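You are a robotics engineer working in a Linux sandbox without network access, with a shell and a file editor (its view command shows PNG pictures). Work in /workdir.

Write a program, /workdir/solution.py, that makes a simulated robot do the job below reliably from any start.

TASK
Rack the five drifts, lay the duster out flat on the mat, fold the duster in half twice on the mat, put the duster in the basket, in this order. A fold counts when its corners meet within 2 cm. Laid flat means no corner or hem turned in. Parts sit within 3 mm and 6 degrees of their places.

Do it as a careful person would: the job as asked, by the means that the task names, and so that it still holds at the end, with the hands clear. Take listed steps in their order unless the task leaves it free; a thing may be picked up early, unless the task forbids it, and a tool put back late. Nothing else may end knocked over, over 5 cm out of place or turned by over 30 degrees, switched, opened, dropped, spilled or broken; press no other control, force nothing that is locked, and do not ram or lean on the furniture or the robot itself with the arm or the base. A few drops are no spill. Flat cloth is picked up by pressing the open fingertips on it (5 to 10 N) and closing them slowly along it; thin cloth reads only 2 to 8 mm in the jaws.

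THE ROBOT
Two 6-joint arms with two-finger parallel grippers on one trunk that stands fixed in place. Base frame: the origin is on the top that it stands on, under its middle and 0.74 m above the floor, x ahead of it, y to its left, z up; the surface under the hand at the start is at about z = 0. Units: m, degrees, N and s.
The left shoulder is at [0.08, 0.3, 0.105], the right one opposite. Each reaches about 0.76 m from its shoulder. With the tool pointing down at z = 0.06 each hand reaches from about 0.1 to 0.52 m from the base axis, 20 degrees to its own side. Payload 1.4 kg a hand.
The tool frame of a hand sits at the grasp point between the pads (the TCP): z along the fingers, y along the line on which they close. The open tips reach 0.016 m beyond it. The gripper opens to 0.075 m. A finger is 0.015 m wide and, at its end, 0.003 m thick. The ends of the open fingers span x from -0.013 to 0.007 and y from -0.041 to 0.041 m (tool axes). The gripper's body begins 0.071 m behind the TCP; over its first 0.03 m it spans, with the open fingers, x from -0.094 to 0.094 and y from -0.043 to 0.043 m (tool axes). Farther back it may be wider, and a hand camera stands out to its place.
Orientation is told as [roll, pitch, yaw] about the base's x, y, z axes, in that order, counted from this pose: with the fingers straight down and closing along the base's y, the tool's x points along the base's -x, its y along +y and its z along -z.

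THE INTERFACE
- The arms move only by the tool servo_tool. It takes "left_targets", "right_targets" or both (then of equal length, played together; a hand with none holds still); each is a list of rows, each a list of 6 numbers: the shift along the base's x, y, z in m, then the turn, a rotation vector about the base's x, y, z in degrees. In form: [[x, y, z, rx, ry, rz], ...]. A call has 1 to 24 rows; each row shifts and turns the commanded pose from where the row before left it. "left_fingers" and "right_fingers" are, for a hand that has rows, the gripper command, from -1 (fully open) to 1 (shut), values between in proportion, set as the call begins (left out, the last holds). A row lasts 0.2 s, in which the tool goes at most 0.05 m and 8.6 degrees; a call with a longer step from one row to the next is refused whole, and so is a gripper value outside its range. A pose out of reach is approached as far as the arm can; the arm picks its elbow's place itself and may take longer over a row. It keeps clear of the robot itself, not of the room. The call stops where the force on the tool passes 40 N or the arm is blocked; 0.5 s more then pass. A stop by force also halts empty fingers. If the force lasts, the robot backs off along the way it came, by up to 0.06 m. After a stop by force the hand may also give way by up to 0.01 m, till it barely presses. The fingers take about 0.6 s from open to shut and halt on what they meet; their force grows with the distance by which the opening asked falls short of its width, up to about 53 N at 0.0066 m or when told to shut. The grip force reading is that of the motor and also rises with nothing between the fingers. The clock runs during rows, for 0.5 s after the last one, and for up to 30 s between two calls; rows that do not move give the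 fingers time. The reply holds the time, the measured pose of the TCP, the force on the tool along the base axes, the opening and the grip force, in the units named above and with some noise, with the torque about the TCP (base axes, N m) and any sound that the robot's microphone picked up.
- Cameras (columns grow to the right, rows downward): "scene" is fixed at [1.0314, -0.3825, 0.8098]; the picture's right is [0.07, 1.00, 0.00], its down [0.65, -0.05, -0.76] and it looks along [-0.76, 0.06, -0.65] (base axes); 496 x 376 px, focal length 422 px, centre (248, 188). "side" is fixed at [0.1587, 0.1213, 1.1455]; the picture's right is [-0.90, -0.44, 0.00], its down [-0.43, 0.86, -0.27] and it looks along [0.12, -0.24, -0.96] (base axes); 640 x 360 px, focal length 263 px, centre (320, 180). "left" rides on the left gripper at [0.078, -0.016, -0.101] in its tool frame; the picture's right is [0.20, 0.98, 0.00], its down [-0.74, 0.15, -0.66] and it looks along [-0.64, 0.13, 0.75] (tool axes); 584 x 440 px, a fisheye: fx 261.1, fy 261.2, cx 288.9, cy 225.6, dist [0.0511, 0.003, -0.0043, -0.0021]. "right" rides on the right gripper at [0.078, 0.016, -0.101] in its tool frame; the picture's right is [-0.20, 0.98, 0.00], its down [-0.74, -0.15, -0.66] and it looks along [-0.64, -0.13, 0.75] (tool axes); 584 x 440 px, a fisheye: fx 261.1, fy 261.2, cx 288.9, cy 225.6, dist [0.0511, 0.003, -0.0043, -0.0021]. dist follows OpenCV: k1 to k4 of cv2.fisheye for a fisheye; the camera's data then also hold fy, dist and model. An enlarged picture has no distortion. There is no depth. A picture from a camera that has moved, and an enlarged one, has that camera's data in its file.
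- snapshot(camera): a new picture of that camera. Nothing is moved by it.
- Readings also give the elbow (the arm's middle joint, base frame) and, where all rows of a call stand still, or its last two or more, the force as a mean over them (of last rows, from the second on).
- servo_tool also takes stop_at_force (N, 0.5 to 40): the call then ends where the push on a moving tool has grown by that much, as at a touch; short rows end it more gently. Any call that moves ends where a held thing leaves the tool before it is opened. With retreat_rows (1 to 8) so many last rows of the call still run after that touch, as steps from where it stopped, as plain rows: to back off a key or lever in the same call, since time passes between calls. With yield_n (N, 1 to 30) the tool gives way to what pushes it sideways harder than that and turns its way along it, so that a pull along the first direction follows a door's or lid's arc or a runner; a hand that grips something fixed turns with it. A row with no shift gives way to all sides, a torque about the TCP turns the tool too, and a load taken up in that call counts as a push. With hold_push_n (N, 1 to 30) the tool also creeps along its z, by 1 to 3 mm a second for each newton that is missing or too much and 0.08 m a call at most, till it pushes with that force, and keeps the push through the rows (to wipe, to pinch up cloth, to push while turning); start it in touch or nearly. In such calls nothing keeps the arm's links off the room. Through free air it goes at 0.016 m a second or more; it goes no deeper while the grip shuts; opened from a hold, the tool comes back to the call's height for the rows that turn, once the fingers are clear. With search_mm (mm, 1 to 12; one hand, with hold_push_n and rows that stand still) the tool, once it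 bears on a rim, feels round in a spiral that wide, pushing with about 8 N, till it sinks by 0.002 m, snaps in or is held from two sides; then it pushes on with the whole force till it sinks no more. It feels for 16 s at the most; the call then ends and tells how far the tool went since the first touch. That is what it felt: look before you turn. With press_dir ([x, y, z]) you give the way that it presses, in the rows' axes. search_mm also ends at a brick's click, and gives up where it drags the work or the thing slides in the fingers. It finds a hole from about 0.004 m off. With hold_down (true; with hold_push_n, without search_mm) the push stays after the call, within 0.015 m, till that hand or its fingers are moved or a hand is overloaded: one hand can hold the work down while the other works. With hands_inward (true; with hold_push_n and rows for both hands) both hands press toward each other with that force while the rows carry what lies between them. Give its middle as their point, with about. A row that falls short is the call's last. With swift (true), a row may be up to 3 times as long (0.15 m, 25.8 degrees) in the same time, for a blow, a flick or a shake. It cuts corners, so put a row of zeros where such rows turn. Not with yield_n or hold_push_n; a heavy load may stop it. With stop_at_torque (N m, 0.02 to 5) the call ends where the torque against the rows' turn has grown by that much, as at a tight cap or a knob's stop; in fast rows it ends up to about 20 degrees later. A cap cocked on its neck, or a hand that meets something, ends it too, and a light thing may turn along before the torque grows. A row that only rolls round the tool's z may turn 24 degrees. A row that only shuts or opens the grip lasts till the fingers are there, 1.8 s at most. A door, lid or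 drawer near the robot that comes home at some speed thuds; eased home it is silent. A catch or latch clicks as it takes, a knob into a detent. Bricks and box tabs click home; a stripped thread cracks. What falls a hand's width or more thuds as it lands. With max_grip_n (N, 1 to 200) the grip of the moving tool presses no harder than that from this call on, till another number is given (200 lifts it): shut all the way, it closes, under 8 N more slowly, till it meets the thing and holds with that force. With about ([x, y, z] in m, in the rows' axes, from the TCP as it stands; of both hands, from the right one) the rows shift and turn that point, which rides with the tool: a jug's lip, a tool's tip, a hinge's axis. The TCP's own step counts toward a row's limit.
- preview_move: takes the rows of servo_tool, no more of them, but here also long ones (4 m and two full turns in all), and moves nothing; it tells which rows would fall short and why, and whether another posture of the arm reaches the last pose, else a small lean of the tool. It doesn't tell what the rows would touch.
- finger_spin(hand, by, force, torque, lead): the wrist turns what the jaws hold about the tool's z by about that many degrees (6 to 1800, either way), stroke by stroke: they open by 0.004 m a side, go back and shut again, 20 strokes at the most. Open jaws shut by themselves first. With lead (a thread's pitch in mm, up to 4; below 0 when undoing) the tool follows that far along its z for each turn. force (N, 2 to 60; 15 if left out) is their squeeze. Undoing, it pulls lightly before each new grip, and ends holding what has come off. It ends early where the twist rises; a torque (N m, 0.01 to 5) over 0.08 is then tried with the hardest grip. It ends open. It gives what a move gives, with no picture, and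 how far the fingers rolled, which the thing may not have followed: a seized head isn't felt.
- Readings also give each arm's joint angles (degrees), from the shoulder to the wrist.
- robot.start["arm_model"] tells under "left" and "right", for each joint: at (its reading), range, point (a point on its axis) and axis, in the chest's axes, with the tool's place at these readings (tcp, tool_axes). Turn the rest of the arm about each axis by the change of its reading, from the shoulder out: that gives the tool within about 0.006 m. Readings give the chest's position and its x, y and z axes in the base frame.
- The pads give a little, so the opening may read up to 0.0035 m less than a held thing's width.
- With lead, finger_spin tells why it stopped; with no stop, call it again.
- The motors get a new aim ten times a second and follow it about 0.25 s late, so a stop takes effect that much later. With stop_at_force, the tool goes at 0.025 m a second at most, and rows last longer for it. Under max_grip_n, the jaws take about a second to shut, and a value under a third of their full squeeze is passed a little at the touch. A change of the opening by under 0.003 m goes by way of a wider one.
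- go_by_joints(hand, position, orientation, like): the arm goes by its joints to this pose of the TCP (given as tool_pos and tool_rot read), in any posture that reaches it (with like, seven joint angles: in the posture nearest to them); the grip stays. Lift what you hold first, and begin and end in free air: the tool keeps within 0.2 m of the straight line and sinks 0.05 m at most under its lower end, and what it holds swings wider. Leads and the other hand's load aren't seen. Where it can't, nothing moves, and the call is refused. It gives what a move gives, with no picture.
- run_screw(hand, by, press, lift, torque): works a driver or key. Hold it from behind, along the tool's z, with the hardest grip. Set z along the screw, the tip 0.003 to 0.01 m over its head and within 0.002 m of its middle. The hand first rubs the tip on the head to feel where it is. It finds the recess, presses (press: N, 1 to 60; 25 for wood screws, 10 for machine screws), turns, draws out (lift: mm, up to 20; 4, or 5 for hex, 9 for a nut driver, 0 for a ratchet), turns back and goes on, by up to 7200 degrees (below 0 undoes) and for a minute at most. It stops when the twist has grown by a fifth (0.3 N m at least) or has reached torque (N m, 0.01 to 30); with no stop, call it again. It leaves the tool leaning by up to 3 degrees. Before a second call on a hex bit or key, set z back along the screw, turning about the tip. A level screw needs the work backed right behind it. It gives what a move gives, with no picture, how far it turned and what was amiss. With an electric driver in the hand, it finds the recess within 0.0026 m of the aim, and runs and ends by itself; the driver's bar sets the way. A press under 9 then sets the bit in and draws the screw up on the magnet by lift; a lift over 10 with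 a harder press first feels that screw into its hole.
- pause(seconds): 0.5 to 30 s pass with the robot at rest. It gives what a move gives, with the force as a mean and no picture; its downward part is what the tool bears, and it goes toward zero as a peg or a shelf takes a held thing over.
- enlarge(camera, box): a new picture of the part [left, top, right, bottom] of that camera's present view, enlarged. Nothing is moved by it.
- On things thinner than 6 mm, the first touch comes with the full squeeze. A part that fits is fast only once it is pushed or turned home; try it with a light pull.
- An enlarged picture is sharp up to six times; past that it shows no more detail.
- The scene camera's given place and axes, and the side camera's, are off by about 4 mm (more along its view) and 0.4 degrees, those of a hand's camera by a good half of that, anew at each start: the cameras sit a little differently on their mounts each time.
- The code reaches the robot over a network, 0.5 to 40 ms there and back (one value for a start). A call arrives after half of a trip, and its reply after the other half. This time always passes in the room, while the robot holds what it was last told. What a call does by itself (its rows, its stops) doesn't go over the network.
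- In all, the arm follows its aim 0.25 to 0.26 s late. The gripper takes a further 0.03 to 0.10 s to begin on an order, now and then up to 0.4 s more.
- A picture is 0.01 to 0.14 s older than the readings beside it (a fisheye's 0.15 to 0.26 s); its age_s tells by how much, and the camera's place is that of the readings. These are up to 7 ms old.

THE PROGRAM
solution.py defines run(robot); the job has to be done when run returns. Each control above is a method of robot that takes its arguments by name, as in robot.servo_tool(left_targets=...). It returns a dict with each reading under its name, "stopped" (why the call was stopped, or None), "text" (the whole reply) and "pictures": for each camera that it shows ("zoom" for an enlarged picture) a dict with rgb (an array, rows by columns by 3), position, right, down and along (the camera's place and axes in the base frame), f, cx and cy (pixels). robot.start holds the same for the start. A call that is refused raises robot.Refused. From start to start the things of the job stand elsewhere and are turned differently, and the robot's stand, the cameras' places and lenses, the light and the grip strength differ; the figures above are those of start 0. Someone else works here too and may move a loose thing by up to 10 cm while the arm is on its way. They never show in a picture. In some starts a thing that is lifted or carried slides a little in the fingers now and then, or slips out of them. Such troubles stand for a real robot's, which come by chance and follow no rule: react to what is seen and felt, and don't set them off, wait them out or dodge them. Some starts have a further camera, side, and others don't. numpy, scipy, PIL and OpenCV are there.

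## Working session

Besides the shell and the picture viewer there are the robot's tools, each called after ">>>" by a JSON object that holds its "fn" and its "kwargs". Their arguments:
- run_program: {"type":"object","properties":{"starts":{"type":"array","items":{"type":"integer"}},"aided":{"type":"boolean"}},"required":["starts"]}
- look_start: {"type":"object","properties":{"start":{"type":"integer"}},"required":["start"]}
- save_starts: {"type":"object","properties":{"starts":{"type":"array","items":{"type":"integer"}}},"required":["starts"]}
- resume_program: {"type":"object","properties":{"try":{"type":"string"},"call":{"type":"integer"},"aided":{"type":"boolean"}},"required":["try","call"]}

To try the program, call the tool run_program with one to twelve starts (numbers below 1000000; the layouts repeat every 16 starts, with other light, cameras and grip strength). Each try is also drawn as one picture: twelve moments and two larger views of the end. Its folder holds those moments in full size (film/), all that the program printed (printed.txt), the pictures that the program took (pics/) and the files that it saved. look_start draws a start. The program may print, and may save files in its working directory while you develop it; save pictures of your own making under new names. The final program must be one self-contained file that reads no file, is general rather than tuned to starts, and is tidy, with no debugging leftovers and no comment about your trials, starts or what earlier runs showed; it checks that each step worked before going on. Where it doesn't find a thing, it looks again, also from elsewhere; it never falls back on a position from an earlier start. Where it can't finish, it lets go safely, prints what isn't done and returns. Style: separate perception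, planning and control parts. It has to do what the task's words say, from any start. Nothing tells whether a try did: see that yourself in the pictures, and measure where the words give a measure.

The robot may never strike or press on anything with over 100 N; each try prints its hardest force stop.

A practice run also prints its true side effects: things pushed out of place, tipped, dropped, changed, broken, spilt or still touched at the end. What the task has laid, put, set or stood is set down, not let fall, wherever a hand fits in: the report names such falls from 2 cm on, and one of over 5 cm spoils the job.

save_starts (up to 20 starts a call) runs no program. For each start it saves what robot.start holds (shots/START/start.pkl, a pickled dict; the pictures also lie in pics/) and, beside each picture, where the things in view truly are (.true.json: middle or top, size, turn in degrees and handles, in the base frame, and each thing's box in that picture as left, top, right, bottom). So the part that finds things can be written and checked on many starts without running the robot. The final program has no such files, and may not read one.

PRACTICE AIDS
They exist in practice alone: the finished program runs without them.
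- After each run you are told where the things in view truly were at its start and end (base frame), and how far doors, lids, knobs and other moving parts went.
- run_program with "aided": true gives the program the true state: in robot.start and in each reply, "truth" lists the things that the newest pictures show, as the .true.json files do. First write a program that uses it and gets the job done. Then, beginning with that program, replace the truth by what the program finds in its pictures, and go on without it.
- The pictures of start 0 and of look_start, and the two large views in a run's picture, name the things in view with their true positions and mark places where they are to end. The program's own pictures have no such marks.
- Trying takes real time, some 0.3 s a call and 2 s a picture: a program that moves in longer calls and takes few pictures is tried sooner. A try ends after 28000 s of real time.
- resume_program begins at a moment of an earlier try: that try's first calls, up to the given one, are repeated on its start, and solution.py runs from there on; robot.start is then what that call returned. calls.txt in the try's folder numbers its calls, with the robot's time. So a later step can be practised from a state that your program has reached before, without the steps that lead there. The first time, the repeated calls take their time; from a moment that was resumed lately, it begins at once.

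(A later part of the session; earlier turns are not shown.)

```bash
cd /workdir && cat src/45_duster.py
```

```text
# ======================================================================================
# Perception: the duster
# ======================================================================================

DUSTER_SIDE = 0.31
CHECK = DUSTER_SIDE / 4
CLOTH_LEVEL, FOLDED_LEVEL = MAT_TOP + 0.002, MAT_TOP + 0.005
OUTLINE_EXCESS = 0.002
TIP_RADIUS = 0.035


def is_duster(rgb):
    return (yellowness(rgb) > 0.27) & (greenness(rgb) < 0.02)


def duster_mask(views, places, z, witnesses=1):
    """Where at level z enough views show the duster, and none shows the mat or the table."""
    seen = bare = 0
    for view in views:
        rgb, shown = view.look_up(at_height(places, z))
        seen, bare = seen + (shown & is_duster(rgb)), bare + (shown & ~is_duster(rgb) & (rgb[..., 0] < 150))
    return (seen >= witnesses) & (bare == 0)


def red_lines(views, chart, level):
    """How strongly each cell of the chart shows a line of the duster's check; sharp and steep views count most."""
    points, total, weights = at_height(chart.places(), level + 0.002), 0.0, 1e-6
    for view in views:
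        rgb, shown = view.look_up(points)
        cloth = 1.0 * ndimage.binary_erosion(shown & is_duster(rgb), iterations=2)
        fine, broad = (ndimage.gaussian_filter(cloth * greenness(rgb), blur) / (ndimage.gaussian_filter(cloth, blur) + 1e-6)
                       for blur in np.array([0.001, 0.005]) / chart.cell)
        pixels = np.abs(np.linalg.det(np.stack(np.gradient(view.project(points), chart.cell, axis=(0, 1)), axis=-1)))
        slant = length(points[..., :2] - view.position[:2]) / view.position[2]
        weight = cloth * pixels / (1 + pixels * (0.002 * slant) ** 2)
        total, weights = total + weight * (broad - fine), weights + weight
    return total / weights


class Tip(NamedTuple):
    """A point where the outline sticks out. Cloth covers a quarter of a disc round a right-angled one."""
    point: np.ndarray
    inward: np.ndarray
    cover: float = 0.5
    rim_index: int = 0

    def deeper(self, depth):
        return self._replace(point=self.point + depth * self.inward)


class Crossing(NamedTuple):
    """Where two lines of the check cross, and the ways in which they run."""
    point: np.ndarray
    ways: np.ndarray

    @property
    def corner(self):
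        """The corner that lies one square of the check farther on."""
        return Tip(self.point + CHECK * self.ways.sum(axis=0), -unit(self.ways.sum(axis=0)), 0.25)


class Outline:
    """The duster as seen from above."""

    def __init__(self, chart, mask, views, level):
        self.chart, self.mask, self.views, self.level = chart, mask, views, level
        self.cells = chart.places()[mask]
        self.middle = self.cells.mean(axis=0)
        self.area = len(self.cells) * (chart.cell / DUSTER_SIDE) ** 2
        pixels = max(cv2.findContours(mask.astype(np.uint8), cv2.RETR_EXTERNAL, cv2.CHAIN_APPROX_NONE)[0], key=len)[:, 0]
        self.rim = chart.place(pixels)
        disc = length(Chart.around(np.zeros(2), TIP_RADIUS, chart.cell).places()) < TIP_RADIUS
        cover = read_at(mean_over(mask, disc), pixels) + np.linspace(0, 1e-5, len(pixels))
        sharpest = (cover == ndimage.minimum_filter1d(cover, int(0.07 / chart.cell), mode="wrap")) & (cover < 0.46)
        self.tips = [Tip(self.rim[i], self.inward_at(self.rim[i]), cover[i], i) for i in np.flatnonzero(sharpest)]

    def inward_at(self, point):
        return unit(self.cells[length(self.cells - point) < 1.3 * TIP_RADIUS].mean(axis=0) - point)

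    def rim_between(self, first, second):
        """The shorter stretch of the rim from one tip to another."""
        steps = int(wrap(second.rim_index - first.rim_index, len(self.rim)))
        return self.rim.take(first.rim_index + np.sign(steps) * np.arange(abs(steps) + 1), axis=0, mode="wrap")

    def bend_between(self, first, second):
        """How far the rim strays from the straight line between two tips."""
        return np.abs((self.rim_between(first, second) - first.point) @ across(unit(second.point - first.point))).max()

    def outermost(self, outward):
        """The point of the rim that lies farthest towards this bearing, or one for each of many."""
        return self.rim[np.argmax(self.rim @ heading(outward).T, axis=0)]

    def height_at(self, outward):
        """How high the corner that points to this bearing stands: where the sight lines to it meet. Zero unless two views show it."""
        places, sights = at_height(Chart.around(self.outermost(outward), 0.04, 0.0005).places(), self.level), []
        for view in self.views:
            rgb, shown = view.look_up(places)
            cloth = places[ndimage.binary_opening(shown & is_duster(rgb), iterations=2)]
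            if shown.mean() > 0.9 and len(cloth):
                reach = cloth[:, :2] @ heading(outward)
                ray = unit(cloth[reach > reach.max() - 0.0015].mean(axis=0) - view.position)
                sights.append((np.eye(3) - np.outer(ray, ray)) @ np.column_stack([np.eye(3), view.position]))
        return np.linalg.solve(*np.hsplit(sum(sights), [3]))[2, 0] if len(sights) > 1 else 0.0

    def sides(self):
        """The width and the length of the smallest rectangle round the outline."""
        return np.sort(cv2.minAreaRect((1000 * self.rim).astype(np.float32))[1]) / 1000

    def tip_towards(self, outward):
        index = np.argmax(self.rim @ heading(outward))
        return min(self.tips, key=lambda tip: abs(wrap(tip.rim_index - index, len(self.rim))))

    def nearest_inside(self, point, depth):
        """The place nearest to a point among those that lie this deep within the outline."""
        depths = ndimage.distance_transform_edt(self.mask)[self.mask] * self.chart.cell
        return self.cells[np.argmin(length(self.cells - point) + 10 * np.maximum(depth - depths, 0.0))]

    def yaw(self):
        """How far the check is turned."""
        lines = red_lines(self.views, Chart.around(self.middle, 0.13, 0.001), self.level)
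        slope = ndimage.gaussian_filter(lines, 1.5, order=(1, 0)) + 1j * ndimage.gaussian_filter(lines, 1.5, order=(0, 1))
        return np.angle(np.sum(slope ** 4 / (np.abs(slope) ** 2 + 1e-12)), deg=True) / 4

    def crossing_near(self, place, yaw):
        """The crossing of the check that lies nearest to a place, with its lines running on about along and across `yaw`; or None."""
        chart, window = Chart.around(place, 0.12, 0.001), Chart.around(np.zeros(2), 0.04, 0.001).places()
        lines = np.minimum(red_lines(self.views, chart, self.level), 0.05)
        ways = heading(yaw + np.array([[0.0], [90.0]]) + np.arange(-24, 25))
        scores = np.array([[mean_over(lines, np.exp(-(window @ across(way) / 0.001) ** 2) * (length(window) < 0.04))
                            for way in fan[::2]] for fan in ways])
        near = np.abs(Frame(place, yaw).to_local(chart.places())).max(axis=-1) < CHECK / 2
        strength = near * np.sqrt(scores.max(axis=1).clip(0.0).prod(axis=0))
        if strength.max() < 0.01:
            return None
        point = chart.places()[np.unravel_index(strength.argmax(), strength.shape)]
        rays = sum(read_at(lines, chart.pixel(point + step * ways)) for step in np.arange(0.01, 0.068, 0.002))
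        return Crossing(point, ways[[0, 1], ndimage.gaussian_filter1d(rays, 1.5).argmax(axis=1)])

    def corner_crossing(self, corner, outward):
        """The upper layer's last crossing before a corner of the outline that points to this bearing; or None."""
        return self.crossing_near(corner - 1.7 * CHECK * heading(outward), outward - 45)

    def extent(self, start, way):
        """How far the outline goes on from a place within it."""
        cells = Frame(start, bearing(way)).to_local(self.cells)
        return np.sum((cells[:, 0] > 0) * np.maximum(1 - np.abs(cells[:, 1]) / 0.015, 0.0)) * self.chart.cell ** 2 / 0.015

    def margins(self, crossing):
        """How far lower layers stick out at the two hems that meet in the corner beyond this crossing."""
        return np.array([self.extent(crossing.point + CHECK / 2 * other, way) - CHECK - OUTLINE_EXCESS
                         for way, other in (crossing.ways, crossing.ways[::-1])]).clip(0.0)


def cloth_chart(mat):
    return Chart(mat.frame.centre - [0.27, 0.36], mat.frame.centre + [0.27, 0.62], 0.0015)


def find_duster(views, mat, rack, level=CLOTH_LEVEL):
    """The duster's outline in these views, or None."""
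    chart = cloth_chart(mat)
    places = chart.places()
    mask = duster_mask(views, places, level)
    for z in (0.012, 0.02):
        mask |= duster_mask(views, places, z, witnesses=3)
    mask &= (rack.beyond(places) > 0.012) & (places[..., 0] < mat.table_rim)
    mask = ndimage.binary_opening(ndimage.binary_fill_holes(ndimage.binary_closing(mask, iterations=2)))
    labels, count = ndimage.label(mask)
    sizes = np.bincount(labels[mask], minlength=1)
    return Outline(chart, labels == sizes.argmax(), views, level) if sizes.max() * chart.cell ** 2 > 0.004 else None


def has_moved(before, after, mat):
    """Whether the duster has left one place for another between two views of a fixed camera."""
    places = at_height(cloth_chart(mat).places()[::2, ::2], CLOTH_LEVEL)
    (then, shown_then), (now, shown_now) = before.look_up(places), after.look_up(places)
    change = (shown_then & shown_now) * (1 * is_duster(now) - is_duster(then))
    return all(ndimage.binary_erosion(change == sign).sum() > 25 for sign in (-1, 1))


def line_offset(view, pose, opening):
    """How far along the tool's y a line of the check lies from the middle between the open fingertips, which stand on the cloth."""
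    offsets = np.linspace(-0.016, 0.016, 65)

    def colours(x, y, z):
        strip = box_points(x + np.linspace(-0.002, 0.002, 5), y + offsets, (z,))
        return view.look_up(pose.position + strip.reshape(5, -1, 3) @ pose.axes.T)[0].mean(axis=0)

    edges = sum(side * ndimage.gaussian_filter1d(colours(0.004, -side * opening / 2, 0.009)[:, 0], 2, order=1) for side in (-1, 1))
    redness = ndimage.gaussian_filter1d(greenness(colours(*TIP)), 3, order=2, mode="nearest")
    return offsets[redness.argmax()] - offsets[edges.argmax()]


def is_spread(outline):
    """Whether the outline is the full square, with no corner or hem missing."""
    corners = outline.outermost(outline.yaw() + np.arange(45, 360, 90))
    return (outline.area > 1.015 and length(corners - np.roll(corners, 1, axis=0)).min() > 0.3
            and length(corners[:2] - corners[2:]).min() > 0.43)


def open_corners(outline):
    """For both ends of a halved duster: the upper corner, and how far beyond it the lower one is seen to lie; or None."""
    yaw = outline.yaw()
    right, left = (outline.crossing_near(outline.middle + CHECK * heading(yaw + 2 * side), yaw + side - 45) for side in (-45, 45))
    if not (right and left and 0.42 < outline.area < 0.62):
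        return None
    (right_side, right_hem), (left_hem, left_side) = outline.margins(right), outline.margins(left)
    aside = (left_side - right_side) * heading(yaw + 90)
    return [(right.corner, right_hem * heading(yaw) + aside), (left.corner, left_hem * heading(yaw) + aside)]


def overshoot(outline, corner):
    """How far the upper half of a duster folded twice reaches past this open corner of the lower half.

    The check tells it for the top layer, which lies a little to one side of the hidden one; failing that, the outline's middle does.
    """
    crossing = outline.crossing_near(corner.to_base([-CHECK, -CHECK]), corner.yaw)
    return corner.to_local(crossing.corner.point) - [0.007, -0.003] if crossing else 2 * (corner.to_local(outline.middle) + CHECK)


def is_quartered(outline, open_bearing):
    """Whether the outline is a square of half the side, with the upper layer reaching into its open corner."""
    corner = outline.outermost(open_bearing)
    crossing = outline.crossing_near(outline.middle, bearing(corner - outline.middle) - 45)
    return crossing and length(crossing.corner.point - corner) < 0.016 and outline.sides()[1] < 0.177 and outline.area > 0.23
```

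```bash
cd /workdir && cat exp/a0.py exp/a4.py exp/a1.py exp/g0.py exp/k0.py exp/w0.py exp/r0.py exp/m1.py exp/m2.py; cat var; cat rl; cat mk
```

```text
def corners(): c=np.array(SPY.truth['duster']['own_corners']); return {k:c[i] for k,i in IDS.items()}
def snap(D,tag,place=None,cam='scene'):
    c=np.array(SPY.truth['duster'].get('centre')) if place is None else at_height(place,0.01)
    keep('z',[D.rig.look_closer(cam,c,0.15)]); rel(tag)
def nudge(D,spot,way,dist,opening=0.072,push=6,tilt=3):
    rig=D.rig; u=heading(way); P=dict(PAT_PUSH,hold_push_n=push)
    pose=within_reach(RIGHT,Pose.placing(TIP,at_height(spot+opening/2*u,CLOTH_LEVEL),leaning(tilt,way+180)@attitude(way-90)))
    D.hover_over({RIGHT:pose},JAW_SPAN); D.touch_down({RIGHT:pose},opening); rig.hold([RIGHT],rows=5,**P)
    f=lambda:rig.pose(RIGHT).at(TIP)[:2]@u-rig.opening(RIGHT)/2
    f0=f(); log('SAY finger off',mm(rig.pose(RIGHT).at(TIP)-pose.at(TIP)))
    for k in range(5):
        left=dist-(f()-f0)
        if left<0.002: break
        opening-=max(1.3*left,0.004); rig.hold([RIGHT],rows=2,opening=opening,**P)
        keep('z',[rig.look_closer(RIGHT,rig.pose(RIGHT).at(TIP),0.07)]); rel(f'moved {mm(f()-f0)} w {mm(rig.opening(RIGHT))}')
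    D.lift([RIGHT],0.05); snap(D,'lifted')
def turn_page(D,corner,corr):
    for stations in second_fold(TURNING_OVER,corner,np.array(corr)):
        D.carry(stations); D.rig.look(RIGHT); D.rig.settle(stations[-1],within=0.004,tries=1); rel('turn')
    D.release([RIGHT],0.02); snap(D,'released')
def draw(D,spot,way,dist,push=6):
    rig=D.rig; u=heading(way); P=dict(PAT_PUSH,hold_push_n=push)
    D.touch({RIGHT:spot}); rig.hold([RIGHT],rows=5,**P)
    f=lambda:rig.pose(RIGHT).at(TIP)[:2]
    goal=f()+dist*u; total=0
    for k in range(8):
        left=goal-f()
        if left@u<0.002: break
        step=unit(left)*np.clip(0.8*length(left),0.004,0.02); total=total+step
        rig.hold([RIGHT],rows=2,shift=step,**P)
        rig.look('scene'); rel(f'left {mm(goal-f())} told {mm(total)}')
    D.lift([RIGHT],0.05); snap(D,'lifted')
def hem_scoop(D,edge,way,opening=0.055,depth=0.035,pre=0.017,stop=0.029):
    """way = outward bearing"""
    rig=D.rig; inward=-heading(way)
    pose=within_reach(RIGHT,Pose.placing(TIP,at_height(edge+(depth-opening/2)*inward,CLOTH_LEVEL),leaning(4.5,way+180)@attitude(way-90)))
    D.hover_over({RIGHT:pose},JAW_SPAN); D.touch_down({RIGHT:pose},opening); rig.hold([RIGHT],rows=5,**PINCH_PUSH)
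    f=lambda:rig.pose(RIGHT).at(TIP)[:2]@inward
    pin=f()+opening/2
    def see(): keep('z',[rig.look_closer(RIGHT,rig.pose(RIGHT).at(TIP),0.07)]); rel(f'pin {mm(f()+rig.opening(RIGHT)/2-pin)} w {mm(rig.opening(RIGHT))}')
    rig.hold([RIGHT],rows=2,shift=pre*inward,**PINCH_PUSH)
    for w in np.linspace(opening,stop,4)[1:]:
        rig.hold([RIGHT],opening=w,shift=np.clip(pin-w/2-f(),0.003,0.012)*inward,**PINCH_PUSH)
    see(); D.shut_on_cloth([RIGHT]); see()
def towing(pose,middle,basket,top=0.07):
    start=pose.at(TIP)[:2]; side=wrap(basket.frame.yaw-100,90)+10; arm=Frame(np.zeros(2),side).to_base(start-middle)
    end=basket.frame.centre+arm*0.9
    marks=[start,start+0.08*heading(100),end-0.12*heading(bearing(arm)),end]
    tail=start+1.4*(middle-start); trailing=length(start-tail); yaw=bearing(pose.axes[:,1])-90; st=[]
    for k,p in enumerate(BPoly(np.array(marks)[:,None],[0,1])(np.linspace(0,1,13)[1:])):
        z=min(np.interp(basket.beyond(p),[0.02,0.12],[top,0.035]),0.018+0.8*length(p-end))
        st.append({RIGHT:holding_at(RIGHT,p,z,yaw+side*min((k+1)/8,1))})
    return st
def second_fold(rise, corner, correction, side=1):
    return [[{RIGHT: holding_at(RIGHT, corner.to_base([x, side*y] + correction * [1.0, min(z / 0.13, 1.0)]), z, corner.yaw + side*yaw, lean, corner.yaw + side*towards)}
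             for x, y, z, yaw, lean, towards in way] for way in (rise + OVERHEAD, LANDING, LOWERING)]
def turn_page(D,corner,corr,side=1):
    for stations in second_fold(TURNING_OVER,corner,np.array(corr),side):
        D.carry(stations); D.rig.look(RIGHT); D.rig.settle(stations[-1],within=0.004,tries=1); snap(D,'turn',corner.to_base([-0.06,-side*0.08]))
    D.release([RIGHT],0.02); snap(D,'released',corner.to_base([-0.06,-side*0.08]))
VAR=dict()
def main(robot):
    D=setup(robot); rig=D.rig; D.holding={RIGHT}; PHASE[0]='x'; IDS.update(zip('ABCD',map(int,VAR.get('ids','2103'))))
    D.release([RIGHT]); o=D.survey(); rel('half')
    (upper,shift),(left,_)=open_corners(o); corner=Frame(upper.point+shift/2,bearing(-upper.inward)+45)
    yaw=o.yaw(); p=Frame(left.point,yaw).to_base([-0.08,-0.031]); edge=p-o.extent(p,-heading(yaw))*heading(yaw)
    hem_scoop(D,edge,yaw+180,**dict(dict(opening=0.042,depth=0.03,stop=0.022),**VAR.get('k',{})))
    turn_page(D,corner,VAR.get('corr',[0,0]),-1)
    o=D.inspect(RIGHT,corner.to_base([-CHECK,CHECK])); keep('z',o.views); rel('end')
VAR=dict()
def main(robot):
    COURSES['fold']=VAR.pop('fold',COURSES['fold']); globals().update(VAR)
    D=setup(robot); D.history=['hem','back']
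    D.fold_again(D.fold(D.survey())); D.stow(D.take_up())
def setup(robot):
    rig=Rig(robot)
    mat=find_slab(Mat,rig.look_closer('scene',np.array([0.22,-0.25,0]),0.35),Chart.around(np.array([0.22,-0.25]),0.35,0.005)) or Mat(Frame(np.array(SPY.truth['mat']['top'][:2]),0.0)); rig.tie_to(mat)
    rack=Rack(Frame(mat.frame.centre+[-0.005,-0.335],0.0))
    return Dusting(rig,mat,rack)
def racked(robot):
    rig=Rig(robot); rack=search_for(rig,Rack,np.array([0.24,-0.6]),0.24,(-88,-40,-65))
    try:
        if not globals().get('SKIP'): Racking(rig,rack).run()
    except GiveUp as e: print('Not racked',e)
    log('RACKED')
    return Dusting(rig,search_for(rig,Mat,np.array([0.22,-0.25]),0.35,(-47,0,30)),rack)
def corner_tips(o):
    """near-right, far-right, far-left, near-left"""
    return [max(o.tips,key=lambda t:t.point@d) for d in ([-1,-1],[1,-1],[1,1],[-1,1])]
def peek(D,tag='peek'): keep(tag,[D.rig.look_closer('scene',at_height(D.mat.frame.centre+[0.08,0],0.05),0.27)],mat=D.mat.frame.__dict__); cloth_truth(tag)
@after(Rig,"hold")
def _(s,r,hands,*a,**k):
    if 'hold_push_n' in k and k.get('opening') is None: log('  press',{h:(mm(s.pose(h).at(TIP)),SPY.last[h+'_wrist_force'][2],tilt(s,h)) for h in hands})
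def tilt(rig,h): return round(float(np.degrees(rig.pose(h).axes[2,1])),1)
def ex(s): return dict(mat=s.mat.frame.__dict__,rack=s.rack.frame.__dict__)
def spread():
    t=SPY.truth.get('duster')
    if not t: return ''
    c=np.array(t['own_corners']); return ' '.join(f'{i}{j}:{1000*length(c[i]-c[j]):.0f}' for i,j in itertools.combinations(range(4),2) if length(c[i]-c[j])<0.1)+f' open {t["lies_open"]}'
PHASE=['state']
def before(cls,name):
    old=getattr(cls,name)
    def deco(f):
        def g(s,*a,**k):
            f(s,*a,**k); return old(s,*a,**k)
        setattr(cls,name,g)
    return deco
for _n in ('flatten','fold','fold_again','stow'):
    @before(Dusting,_n)
    def _(s,*a,_n=_n): PHASE[0]='state' if _n=='flatten' else _n; log('PHASE',_n,spread())
@after(Dusting,'stow')
def _(s,r,*a): log('PHASE done',spread())
@after(Dusting,'glance')
def _(s,r,*a):
    cloth_truth('STATE'); keep(PHASE[0],s.views,**ex(s))
    if r: log('  area',round(r.area,2),mm(r.sides()),spread(),*([[(mm(t.point),round(float(t.cover),2)) for t in r.tips]] if PHASE[0]=='state' else []))
KIND=[None]
def noted(f):
    def g(*a):
        move=f(*a)
        if move: KIND[0]=move.kind; log('MOVED',move.kind,True,{h:(mm(g.spot),round(g.yaw),round(float(np.degrees(np.arccos(min(1,-g.pose.axes[2,2]))))),round(float(g.opening),3),round(g.cost)) for h,g in move.grips.items()})
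        return move
    return g
laying=noted(laying); drawing_out=noted(drawing_out)
@after(Dusting,'stroke')
def _(s,r,starts,ends,*a): log('STROKED',{h:(mm(starts[h]),mm(ends[h]-starts[h]),mm(s.rig.pose(h).at(TIP)[:2]-ends[h])) for h in ends})
@after(Dusting,'shut_on_cloth')
def _(s,r,hands,*a): log('  shut',{h:(s.rig.opening(h),SPY.last[h+'_grasp_force']) for h in hands})
@before(Dusting,'shut_on_cloth')
def _(s,hands,*a):
    log('  down',{h:(mm(s.rig.pose(h).at(TIP)),tilt(s.rig,h)) for h in hands})
_lo=line_offset
def line_offset(v,p,w):
    r=_lo(v,p,w); log('  SAY line',mm(p.at(TIP)),'x offset',mm(r*p.axes[0,1])); keep('tip',[v],pose=(p.position,p.axes)); return r
@after(Rig,'move')
def _(s,r,*a,**k):
    if STROKING[0] and k.get('free') is False: log('  drag',r,{h:(mm(s.pose(h).at(TIP)),SPY.last[h+'_wrist_force'],s.arms[h].angles.round().tolist(),s.arms[h].lead.round().tolist()) for h in a[0]})
STROKING=[0]
before(Dusting,'stroke')(lambda *a:STROKING.insert(0,1)); after(Dusting,'stroke')(lambda *a:STROKING.insert(0,0))
_oc=open_corners
def open_corners(o):
    r=_oc(o); t=SPY.truth.get('duster')
    if r and t:
        c=np.array(t['own_corners'])
        for k,(corner,shift) in enumerate(r):
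            p=c[np.argsort(length(c[:,:2]-corner.point))[:2]]; p=p[p[:,2].argsort()]
            log('  OPEN',k,mm(shift),'true',mm(p[0]-p[1]),'upper err',mm(corner.point-p[1,:2]))
    return r
def layers(ref=None):
    t=SPY.truth.get('duster')
    if not t: return ''
    c=np.array(t['own_corners']); c=c[c[:,2].argsort()]; ref=c[:,:2].mean(axis=0) if ref is None else ref
    return f'{(1000*(c-at_height(ref,0.0))).round().astype(int).tolist()} max {round(1000*max(length(a-b) for a in c for b in c))} xy {round(1000*max(length((a-b)[:2]) for a in c for b in c))}'
_ov=overshoot
def overshoot(o,corner):
    r=_ov(o,corner); corner=corner.centre; log('  OVER',mm(r),'crease',mm(2*(o.outermost(-45)[1]-corner[1]+OUTLINE_EXCESS)+DUSTER_SIDE),layers(corner)); return r
_iq=is_quartered
def is_quartered(o,b):
    r=_iq(o,b); corner=o.outermost(b); cr=o.crossing_near(o.middle,bearing(corner-o.middle)-45)
    log('  QUART',bool(r),cr and round(1000*length(cr.corner.point-corner)),mm(o.sides()),round(o.area,3),layers()); return r
@before(Dusting,'pat')
def _(s,*a): s.rig.look('scene'); log('PATTED before',layers())
@after(Dusting,'release')
def _(s,r,*a):
    if PHASE[0]=='stow':
        s.rig.withdraw({RIGHT:lookout(RIGHT,s.mat)}); keep('basket',[s.rig.look_closer(c,at_height(s.basket.frame.centre,0.0),0.17) for c in ('scene',RIGHT)],basket=s.basket.frame.__dict__,**ex(s)); log('BASKET',layers())
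@after(Dusting,'scoop')
def _(s,r,*a): s.rig.look('scene'); log('SCOOPED',s.rig.opening(RIGHT),layers())
def overhead(s,hand,place,tag):
    try:
        o=s.inspect(hand,place); s.rig.look('scene'); keep(tag,o.views+[s.rig.look_closer('scene',at_height(place,0.0),0.15)],basket=s.basket.frame.__dict__,**ex(s)); rel(tag)
    except Mishap: log('INSPECT failed')
@before(Dusting,'take_up')
def _(s,*a): overhead(s,RIGHT,s.rig.pose(RIGHT).at(TIP)[:2]-0.055,'over_mat')
_stow=Dusting.stow
def stow(s,*a):
    try: _stow(s,*a)
    finally:
        if not s.holding: overhead(s,LEFT,s.basket.frame.centre,'over_basket')
Dusting.stow=stow
IDS={}
def rel(tag=''):
    if 'duster' not in SPY.truth: return
    c=np.array(SPY.truth['duster']['own_corners'])
    if tag=='flat': IDS.update({k:int(np.argmax(c[:,:2]@d)) for k,d in zip('ABCD',([-1,1],[1,1],[1,-1],[-1,-1]))})
    if not IDS: return
    A,B,C,D=(1000*c[IDS[k]] for k in 'ABCD'); f=lambda v:str(np.array(v).round().astype(int).tolist()).replace(' ','')
    log('REL',tag,''.join(str(IDS[k]) for k in 'ABCD'),'A',f(A),'B-A',f(B-A),'D-C',f(D-C),'D-A',f(D-A),'z',f([A[2],B[2],C[2],D[2]]),'AC-BD',round(length(A-C)-length(B-D)),'max',round(1000*max(length(a-b) for a in c for b in c)))
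before(Dusting,'fold')(lambda *a:rel('flat')); before(Dusting,'fold_again')(lambda *a:rel('half')); before(Dusting,'stow')(lambda *a:rel('scooped'))
def zoom(D,tag='z',r=0.2,cams=('scene',),p=None):
    p=at_height(flat_place(D.mat)+[0.06,0],0.04) if p is None else p
    for c in cams: keep(tag,[D.rig.look_closer(c,p,r)])
    cloth_truth(tag); log(spread())
def true_drift(i,rack):
    t=SPY.truth.get(DRIFT_NAMES[i]+' bearing drift')
    if t and 'mat' in SPY.truth: return at_height(rack.frame.to_base(np.array(t['centre'][:2])-SPY.truth['mat']['top'][:2]+[0.005,0.335]),t['centre'][2]),t['tilt']
    return np.full(3,np.nan),None
mm=lambda v:(1000*np.asarray(v)).round(1).tolist()
def after(cls,name):
    old=getattr(cls,name)
    def deco(f):
        def g(s,*a,**k):
            r=old(s,*a,**k); f(s,r,*a,**k); return r
        setattr(cls,name,g)
    return deco
_print=print
def print(*a,**k):
    if 'file' in k or str(a[0]).startswith(('real','CRASH','Not','Done')): _print(*a,**k)
    if 'file' not in k: log('SAY',*a)
@after(Racking,'survey')
def _(s,r): log('SURVEY',s.rack.filled*1,[(i,round(1000*float(np.nan_to_num(length(d.centre-true_drift(i,s.rack)[0])))),round(float(np.degrees(np.arccos(d.axis[2]))))) for i,d in s.drifts.items() if not s.rack.filled[i]])
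@after(Racking,'between_fingers')
def _(s,r,d,doubt):
    P=s.rig.pose(RIGHT); t,tl=true_drift(d.index,s.rack); b=(r or d.in_tool(P)).in_base(P)
    log('  FING',d.index,'NONE' if r is None else '','chg',mm(b.foot-d.foot),'err',mm(b.centre-t),'tilt',tl,round(float(np.degrees(np.arccos(min(1,b.axis[2])))),1),'slant',round(slant(b.in_tool(P))),'head',mm(b.in_tool(P).head))
@after(Rig,'line')
def _(s,r,*a,**k):
    R=globals().get('RK')
    if R and R.held and k.get('speed')==CREEP: log('  DOWN',mm(R.held.in_base(s.pose(RIGHT)).foot-at_height(R.rack.socket(R.held.index),0)),SPY.last['right_wrist_force'])
@after(Racking,'__init__')
def _(s,r,*a): globals()['RK']=s
def main(robot): real_run(robot)
@before(Dusting,'survey')
def _(s,*a):
    if SPY.t>750 and PHASE[0]=='state': raise GiveUp('time')
def main(robot): real_run(robot)
@before(Dusting,'survey')
def _(s,*a):
    if SPY.t>1050 and PHASE[0]=='state': raise GiveUp('time')
@after(Dusting,'stow')
def _(s,*a): raise Mishap('again')
#!/bin/bash
# ./var file "k=v,..."  : sets VAR in exp/file and builds
cd /workdir; sed -i "s/^VAR=dict(.*/VAR=dict($2)/" exp/$1.py; ./mk r0 g0 k0 w0 $3 $1
#!/bin/bash
# ./rl [cols w] : REL log and film of the last run
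cd /workdir; r=$(ls -d runs/*_start* | tail -1); date +%T
grep -E "REL|SAY|OVER|Trace|Error|STOP|SCOOPED|press" $r/log.txt | sed -E 's/^\[[0-9]+s //; s/REL //; s/ AC-BD \S+//; s/(SCOOPED [0-9.]+).*/\1/' | cut -c1-170
python3 -c "
from dev import *
film('${r:5}',${1:-4},${2:-400})"
#!/bin/bash
# ./mk eN  -> dev build ; ./mk -> final build
cd /workdir
if [ -z "$1" ]; then cat src/*.py > solution.py; else cat src/*.py exp/devlib.py $(for a in "$@"; do echo exp/$a.py; done) > solution.py; fi
python3 lint.py
```

```bash
cd /workdir && cat dev.py exp/devlib.py; cat src/70_control.py
```

```text
"""offline helpers"""
import glob,pickle,sys,json,time
for _f in sorted(glob.glob('/workdir/src/*.py')): exec(compile(open(_f).read(),_f,'exec'))
np.set_printoptions(suppress=True,linewidth=200,precision=4)
def shots(run):
    out=[]
    with open(f'/workdir/runs/{run}/shots.pkl','rb') as f:
        while True:
            try: tag,cam,pic,st=pickle.load(f)
            except EOFError: break
            pic['rgb']=cv2.imdecode(pic['rgb'],1); out.append((tag,cam,pic,st))
    return out
def pose_of(st,h): return Pose(np.array(st[h+'_tool_pos']),Rotation.from_euler('xyz',st[h+'_tool_rot'],degrees=True).as_matrix()@FINGERS_DOWN)
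def view_of(pic,st):
    v=View(pic)
    for h in HANDS: v.hide(arm_parts(h,pose_of(st,h),st[h+"_grip_width"],False))
    return v
def tile(ims,cols,out='/workdir/my/m.png',w=None,labels=None):
    ims=[np.ascontiguousarray(np.clip(i,0,255).astype(np.uint8)) for i in ims]
    ims=[np.dstack([i]*3) if i.ndim==2 else i for i in ims]
    if w: ims=[cv2.resize(i,(w,i.shape[0]*w//i.shape[1]),interpolation=cv2.INTER_AREA) for i in ims]
    if labels:
        for i,l in zip(ims,labels): cv2.putText(i,str(l),(2,11),0,0.4,(0,0,0),2); cv2.putText(i,str(l),(2,11),0,0.4,(255,255,255),1)
    H=max(i.shape[0] for i in ims);W=max(i.shape[1] for i in ims)
    ims=[np.pad(i,((0,H-i.shape[0]),(0,W-i.shape[1]),(0,0))) for i in ims]
    while len(ims)%cols: ims.append(ims[0]*0)
    cv2.imwrite(out,np.vstack([np.hstack(ims[i:i+cols]) for i in range(0,len(ims),cols)])[:,:,::-1])
def true(st,name): return next(t for t in st['truth'] if t['name'].startswith(name))
def kept(run):
    out=[]
    with open(f'/workdir/runs/{run}/views.pkl','rb') as f:
        while True:
            try: tag,n,vs,truth,extra=pickle.load(f)
            except EOFError: break
            out.append((tag,n,vs,truth,extra))
    return out
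def unpack(d):
    v=View.__new__(View); v.__dict__.update(d); v.rgb=cv2.imdecode(d['rgb'],1).astype(np.float32); v.clear=cv2.imdecode(d['clear'],0); return v
def top(v,chart,z=0.004):
    rgb,sh=v.look_up(at_height(chart.places(),z)); return rgb*(0.45+0.55*sh[...,None])
def states(run,which=(0,),w=230,tag_='state',cell=0.0015):
    ims=[];lab=[]
    for tag,n,vs,truth,ex in kept(run):
        if tag!=tag_: continue
        c=ex['mat']['centre']; ch=Chart(c-[0.17,0.27],c+[0.28,0.3],cell)
        for k in which:
            im=np.ascontiguousarray(top(unpack(vs[k]),ch))
            for i,p in enumerate(truth.get('duster',{}).get('own_corners',[])): cv2.putText(im,str(i),tuple((ch.pixel(p)+[-6,6]).astype(int).tolist()),0,0.6,(0,160,255),2)
            ims.append(im); lab.append(f'{run[9:]} #{n} {truth.get("duster",{}).get("lies_open","")}')
    return ims,lab
def pic(path):
    d=json.load(open(path[:-4]+'.json')); d['rgb']=cv2.imread(path)[:,:,::-1]; return View(d)
NAMES=['red','purple','blue','green','orange']
def rack_of(ex): return Rack(Frame(**ex['rack']))
def true_drifts(tr,rack):
    r0=np.array(tr['mat']['top'][:2])+[-0.005,-0.335]
    return [(Drift(i,at_height(rack.frame.to_base(np.array(tr[n+' bearing drift']['centre'][:2])-r0),tr[n+' bearing drift']['centre'][2]),UP),tr[n+' bearing drift']['tilt']) for i,n in enumerate(NAMES)]
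def raws(run,k=0,tag_='state'):
    R=[(unpack(vs[k]).rgb,f'{run[9:]} #{n} {tr.get("duster",{}).get("lies_open","")}') for tag,n,vs,tr,ex in kept(run) if tag==tag_ and len(vs)>k]
    return [r[0] for r in R],[r[1] for r in R]
def state(run,n0):
    for tag,n,vs,tr,ex in kept(run):
        if n==n0 and tag=='state':
            mat=Mat(Frame(**ex['mat'])); views=[unpack(v) for v in vs]
            return find_duster(views,mat,rack_of(ex)),mat,views,tr
def replay(move,mat,verbose=True):
    now={h:lookout(h,mat) for h in HANDS}; now.update({h:g.pose.moved(0.03*UP) for h,g in move.grips.items()})
    for stations in move.stretches:
        paths={h:straight(h,now[h],*(s[h] for s in stations),count=2+6//len(stations)) for h in stations[0]}
        paths=steered(paths,now)
        for i in range(len(paths[RIGHT])):
            now={**now,**{h:p[i] for h,p in paths.items()}}
            if verbose: print(' '.join(f'{h[0]} {now[h].at(TIP).round(2)} {joint_angles(h,now[h]).round().astype(int)} b{gap_to_body(h,now[h]):.3f}' for h in paths),f'gap {gap_between_arms(now):.3f}')
        if verbose: print()
def story(run):
    """top views of the states, labelled with the move that led to each"""
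    import re
    ev=[(int(m[1]),(m[3] or 's')[0]+('!' if m[4]=='False' else '')) for m in re.finditer(r'#(\d+)\] (MOVED (\w+) (\w+)|STROKED)',open(f'/workdir/runs/{run}/log.txt').read())]
    ims,lab=states(run); out=[]
    for l in lab:
        n=int(l.split('#')[1].split()[0]); b=[k for m,k in ev if m<n]; out.append(l+' '+(b[-1].upper() if b else ''))
    return ims,out
def film(run,cols=4,w=420,k=0):
    R=[(unpack(vs[min(k,len(vs)-1)]).rgb,f'{run[9:]} #{n} {tag}') for tag,n,vs,tr,ex in kept(run)]
    tile([r[0] for r in R],cols,w=w,labels=[r[1] for r in R])
def cached():
    for run,n,chart,bits,shape,ex,tr,b in pickle.load(open('/tmp/states.pkl','rb')):
        mask=np.unpackbits(bits)[:shape[0]*shape[1]].reshape(shape).astype(bool)
        yield run,n,Outline(chart,mask,[],CLOTH_LEVEL),Mat(Frame(**ex['mat'])),tr,Basket(Frame(np.array(b['centre'][:2]),b['yaw']))
def worst(move,mat):
    now={h:lookout(h,mat) for h in HANDS}; now.update({h:g.pose.moved(0.03*UP) for h,g in move.grips.items()}); out=[]
    for stations in move.stretches:
        paths=steered({h:straight(h,now[h],*(s[h] for s in stations),count=2+6//len(stations)) for h in stations[0]},now)
        c=timed({h:joint_angles(h,Pose.stacked([now[h]]+p)) for h,p in paths.items()},0.14); P={h:tool_pose(h,a) for h,a in c.items()}
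        out.append((min(gap_to_body(h,p).min() for h,p in P.items()),min(joint_room(h,p).min() for h,p in P.items()),gap_between_arms({**now,**P}).min()))
        now={**now,**{h:p[-1] for h,p in paths.items()}}
    return np.array(out)
def stories(run,starts,low=0.0,per=12,cols=6,w=260,skip=0):
    I=[];L=[]
    for s in starts:
        ims,lab=story(f'{run}_start{s}')
        sel=[(i,l[:-1]+'b' if l[-1]=='S' else l) for k,(i,l) in enumerate(zip(ims,lab)) if (float(l.split()[2])>low or l[-1] in 'DE') and not (k+1<len(lab) and lab[k+1].split()[-1]==l.split()[-1] and l.split()[-1] in 'EH' and float(lab[k+1].split()[2])>0.5)][skip:skip+per]
        pad=-len(sel)%cols
        I+=[i for i,l in sel]+[sel[0][0]*0]*pad; L+=[l for i,l in sel]+['']*pad
    tile(I,cols,w=w,labels=L)
def moves(run):
    """(kind, n of state before, n of last state before the next pinch move, open before, open after)"""
    import re
    txt=open(f'/workdir/runs/{run}/log.txt').read()
    mv=[(int(m[1]),m[2]) for m in re.finditer(r'#(\d+)\] MOVED (\w+)',txt)]
    st=[(n,tr.get('duster',{}).get('lies_open')) for tag,n,vs,tr,ex in kept(run) if tag=='state']
    out=[]
    for (n,k),(n2,_) in zip(mv,mv[1:]+[(1e9,'')]):
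        b=[s for s in st if s[0]<=n][-1]; a=[s for s in st if n<s[0]<=n2]
        if a: out.append((k,b,a))
    return out
def tops(run,ns,cell=0.0016):
    out={}
    for tag,n,vs,truth,ex in kept(run):
        if tag=='state' and n in ns:
            c=flat_place(Mat(Frame(**ex['mat']))); ch=Chart(c-[0.19,0.24],c+[0.21,0.24],cell); im=np.ascontiguousarray(top(unpack(vs[0]),ch))
            for i,p in enumerate(truth.get('duster',{}).get('own_corners',[])): cv2.putText(im,str(i),tuple((ch.pixel(np.minimum(p[:2],0.47))+[-6,6]).astype(int).tolist()),0,0.6,(0,160,255),2)
            out[n]=(im,f'{run[9:]} #{n} {truth.get("duster",{}).get("lies_open","")}')
    return [out[n] for n in ns]
def runs(k): return sorted(r.split('/')[-1] for r in glob.glob(f'/workdir/runs/{k}_*'))
def triples(batch,kind,test,cols=9,w=215,limit=15,skip=0):
    """before / just after / last state of the moves of a kind"""
    T=[tops(run,[b[0],a[0][0],a[-1][0]]) for run in runs(batch) for k,b,a in moves(run) if k==kind and test(b,a)]
    print(len(T)); T=sum(T[skip:skip+limit],[]); tile([t[0] for t in T],cols,w=w,labels=[t[1] for t in T])


# ---------------- development only ----------------
import pickle, time, traceback
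real_run=run
np.set_printoptions(suppress=True,linewidth=200,precision=3)
_LOG=open('log.txt','w')
def log(*a): print(f'[{SPY.t:.0f}s #{SPY.n}]',*a,file=_LOG,flush=True)
class Spy:
    def __init__(s,robot):
        global SPY; SPY=s
        s.r=robot; s.Refused=robot.Refused; s.start=dict(robot.start); s.t=0; s.n=0; s.truth={}; s.last={}; s.t0=time.time()
        s.see(s.start)
        if 'left_tool_pos' not in s.start: s.start.update({k:v for k,v in s.pause(seconds=0.5).items() if k!='pictures'})
        s.start['pictures']=dict(s.start.get('pictures') or {}); s.start['pictures'].pop('zoom',None)
        if 'scene' not in s.start['pictures']:
            for c in ('scene','side'): s.start['pictures'].update(s.snapshot(camera=c)['pictures'])
        s.start['pictures']=dict(sorted(s.start['pictures'].items()))
    def see(s,r):
        s.t=r.get('time_s',s.t); s.last.update({k:v for k,v in r.items() if k!='pictures'})
        for t in r.get('truth') or []: s.truth[t['name']]=t
    def __getattr__(s,name):
        def f(**k):
            r=getattr(s.r,name)(**k); s.n+=1; s.see(r)
            if r.get('stopped'): log('  STOPPED:',r['stopped'])
            for l in r['text'].split('\n'):
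                if not l.startswith(('left_','right_','time_s','chest','taken','left joints','right joints','stops so','stopped in')) and 'times;' not in l: log('  txt:',l[:200],*([r.get('left_joint angles'),r.get('right_joint angles')] if 'reach' in l else []))
            return r
        return f
def pack(v):
    d=dict(v.__dict__); d['rgb']=cv2.imencode('.png',v.rgb.astype(np.uint8))[1]; d['clear']=cv2.imencode('.png',v.clear)[1]; return d
def keep(tag,views,**extra):
    with open('views.pkl','ab') as f: pickle.dump((tag,SPY.n,[pack(v) for v in views],dict(SPY.truth),extra),f)
def cloth_truth(tag=''):
    t=SPY.truth.get('duster')
    if t: log(tag,'TRUE',t['own_corners'],t['lies_open'],t['top_z']); return np.array(t['own_corners'])
def show(rig,h,tag=''):
    log(tag,h,rig.pose(h).at(TIP),'w',rig.opening(h),'F',SPY.last.get(h+'_wrist_force'),'g',SPY.last.get(h+'_grasp_force'))
def run(robot):
    try: main(Spy(robot))
    except Exception as e:
        log(traceback.format_exc()); print('CRASH',repr(e)[:200],[(f.name,f.lineno) for f in traceback.extract_tb(e.__traceback__)][-4:])
    print('real',round(time.time()-SPY.t0),'cpu',round(time.process_time()))


# ======================================================================================
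# Control
# ======================================================================================

FAST, SLOW, CREEP = 0.2, 0.1, 0.03
TRAVEL_HEIGHT = 0.1
MOST_SHORTFALL = 0.02
JOINT_LAG = np.array([0.35, 1.15, 1.15, 1.1, 0.8, 0.8])


class Arm:
    """One arm: what it reads, where it truly is, and how far each joint's command leads its reading."""

    def __init__(self, hand, reply):
        self.hand = hand
        self.error = ArmError(hand)
        self.lag = JOINT_LAG.copy()
        self.lead = np.zeros(6)
        self.free = True
        self.take_readings(reply)

    def take_readings(self, reply):
        axes = Rotation.from_euler("xyz", reply[f"{self.hand}_tool_rot"], degrees=True).as_matrix() @ FINGERS_DOWN
        self.read = Pose(np.array(reply[f"{self.hand}_tool_pos"]), axes)
        self.angles = joint_angles(self.hand, self.read)
        self.opening = reply[f"{self.hand}_grip_width"]

    @property
    def pose(self):
        return self.read.changed(self.error.of_tool(self.read))

    def angles_for(self, pose):
        """What the joints read when the tool truly is at this pose."""
        read = pose
        for _ in range(3):
            read = pose.changed(-self.error.of_tool(read))
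        return np.clip(joint_angles(self.hand, within_reach(self.hand, read, 3.0)), JOINT_LOW + 2, JOINT_HIGH - 3)

    def commands_for(self, course):
        """The joint commands, from the present one on, that lead the joints along a course in spite of friction."""
        lead, commands = np.clip(self.lead, -self.lag, self.lag), [self.angles + self.lead]
        for angles, change in zip(course, np.diff(course, axis=0, prepend=[self.angles])):
            lead = np.clip(lead + 60 * change * np.abs(change), -self.lag, self.lag)
            commands.append(np.clip(angles + lead, JOINT_LOW, JOINT_HIGH - 1))
        return np.array(commands)

    def note_move(self, reply, command, free):
        """Takes in the reply to a move that ended at this command. Moves through free air show how great the lags are."""
        before, lead_before = self.angles, self.lead
        self.take_readings(reply)
        self.error.forget_play(np.abs(self.angles - before))
        lead = np.zeros(6) if reply["stopped"] else command - self.angles
        if free and self.free:
            turned_back = (lead * lead_before < -0.2 * self.lag ** 2) & ((self.angles - before) * lead > 0.1 * self.lag)
            self.lag = np.clip(self.lag + 0.4 * turned_back * (np.abs(lead) - self.lag), 0.6 * JOINT_LAG, 1.4 * JOINT_LAG)
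        self.lead, self.free = np.clip(lead, -self.lag, self.lag) if free else lead, free


class Rig:
    """The robot, moved in true poses and giving pictures that are tied to the table."""

    def __init__(self, robot):
        self.robot = robot
        self.arms = {hand: Arm(hand, robot.start) for hand in HANDS}
        self.fixed = {name: View(picture) for name, picture in robot.start["pictures"].items() if name not in HANDS}
        self.slab = None

    def pose(self, hand):
        return self.arms[hand].pose

    def poses(self):
        return {hand: self.pose(hand) for hand in HANDS}

    def opening(self, hand):
        return self.arms[hand].opening

    def servo(self, rows, opening, **options):
        """Sends each hand's rows; `opening` is None, one width for all of these hands or a width for each."""
        for hand in rows:
            options[f"{hand}_targets"] = np.asarray(rows[hand], float).tolist()
            if opening is not None:
                width = opening[hand] if isinstance(opening, dict) else opening
                options[f"{hand}_fingers"] = float(np.clip(1 - 2 * width / JAW_SPAN, -1, 1))
        return self.robot.servo_tool(**options)

    def move(self, paths, speed=FAST, opening=None, free=True, onward=False, **options):
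        """Takes each hand through its poses, to end in free air or in touch. Returns whether the move ran to its end.

        A move `onward` begins at its first pose, which the hand was told before and may not have reached.
        """
        courses = {hand: np.array([self.arms[hand].angles, *map(self.arms[hand].angles_for, path)][onward:])
                   for hand, path in paths.items()}
        courses, now = timed(courses, speed), {hand: arm.read for hand, arm in self.arms.items()}
        room = gap_between_arms({**now, **{hand: tool_pose(hand, course) for hand, course in courses.items()}}).min()
        if room < min(ARM_SPARE / 3, gap_between_arms(now) - 0.005):
            return False
        commands = in_short_rows({hand: self.arms[hand].commands_for(course) for hand, course in courses.items()})
        done, rows, shortfall = 0, len(next(iter(commands.values()))) - 1, 0.0
        while done < rows:
            reply = self.servo({hand: rows_along(hand, angles[done:done + 25]) for hand, angles in commands.items()}, opening, **options)
            short = re.search(r"out of reach.*?row (\d+).*?short by ([\d.]+) m", reply["text"])
            done = done + int(short[1]) if short else min(done + 24, rows)
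            for hand, angles in commands.items():
                self.arms[hand].note_move(reply, angles[done], free and not short)
            shortfall += max(float(short[2]), 0.003) if short else 0.0
            if reply["stopped"] or shortfall > MOST_SHORTFALL:
                return False
        return True

    def line(self, *stations, speed=SLOW, **options):
        """Takes the hands straight from station to station, each a pose for every hand that moves."""
        now = self.poses()
        paths = {hand: straight(hand, now[hand], *(station[hand] for station in stations), count=2 + 6 // len(stations))
                 for hand in stations[0]}
        return self.move(steered(paths, now), speed, **options)

    def travel(self, goals, opening=None):
        """Takes the hands to their goals, over all that lies on the table."""
        def raised(poses):
            return {hand: within_reach(hand, pose.moved(max(TRAVEL_HEIGHT - pose.at(TIP)[2], 0.0) * UP))
                    for hand, pose in poses.items()}

        now = self.poses()
        above_now, above_goals = raised({hand: now[hand] for hand in goals}), raised(goals)
        return all(self.move({hand: straight(hand, now[hand], above_now[hand], count=3) + path
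                              + straight(hand, above_goals[hand], goals[hand], count=3)
                              for hand, path in paths.items()}, opening=opening)
                   for paths in swings({**now, **above_now}, above_goals))

    def withdraw(self, goals):
        """Takes the open hands to their goals; arms that are hemmed in first make room."""
        for _ in range(4):
            if self.travel(goals, JAW_SPAN):
                return
            for hand in goals:
                self.move({hand: [roomier(hand, self.poses())]}, SLOW)

    def settle(self, goals, within=0.002, tries=3):
        """Corrects what is left between the hands, in free air, and their goals."""
        for _ in range(tries):
            off = {hand: [goal] for hand, goal in goals.items() if length(goal.at(TIP) - self.pose(hand).at(TIP)) > within}
            if not off:
                break
            self.move(off, CREEP)

    def hold(self, hands, rows=1, opening=None, shift=(0.0, 0.0), **options):
        """Keeps the hands' commands as they are, but for a level shift, for some rows. Returns whether they all ran."""
        reply = self.servo({hand: np.tile([*shift, 0, 0, 0, 0], (rows, 1)) / rows for hand in hands}, opening, **options)
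        for hand in hands:
            self.arms[hand].take_readings(reply)
        return not reply["stopped"]

    def tie_to(self, slab):
        """Has all further pictures tied to this slab, or to none."""
        self.slab = slab
        for arm in self.arms.values():
            arm.error.loosen()

    def view(self, camera, picture):
        view = View(picture)
        view.hide(TRUNK_PARTS)
        for hand, arm in self.arms.items():
            view.hide(arm_parts(hand, arm.read if hand == camera else arm.pose, arm.opening, hand != camera))
        if camera in HANDS:
            self.arms[camera].error.learn(view, self.arms[camera].read, self.slab)
        elif self.slab:
            tie(view, self.slab, view.position, np.zeros(6), np.diag(np.repeat([0.008, 1.1], 3) ** 2))
        return view

    def look(self, camera):
        return self.view(camera, self.robot.snapshot(camera=camera)["pictures"][camera])

    def look_closer(self, camera, point, radius):
        """An enlarged view of what lies within `radius` of a point."""
        whole = self.look(camera) if camera in HANDS else self.fixed[camera]
        size = np.array(whole.clear.shape[::-1])
        pixels = whole.project(point + at_height(radius * heading(np.arange(0, 360, 30)), 0.0))
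        half = min((np.ptp(pixels, axis=0) / size).max(), 1.0) * size / 2
        middle = np.clip((pixels.min(axis=0) + pixels.max(axis=0)) / 2, half, size - half)
        box = np.append(middle - half, middle + half).round().astype(int).tolist()
        return self.view(camera, self.robot.enlarge(camera=camera, box=box)["pictures"]["zoom"])


def rows_along(hand, angles):
    return tool_pose(hand, angles[:-1]).step_to(tool_pose(hand, angles[1:]))


def in_short_rows(commands):
    """Each hand's joint commands, with more put in wherever a row would be too long for the robot."""
    rows = np.array([rows_along(hand, angles) for hand, angles in commands.items()])
    pieces = 1 + np.maximum(length(rows[..., :3]) / 0.049, length(rows[..., 3:]) / 8.4).max(axis=0).astype(int)
    return {hand: np.vstack([angles[:1], *(np.linspace(a, b, n + 1)[1:] for a, b, n in zip(angles, angles[1:], pieces))])
            for hand, angles in commands.items()}
```

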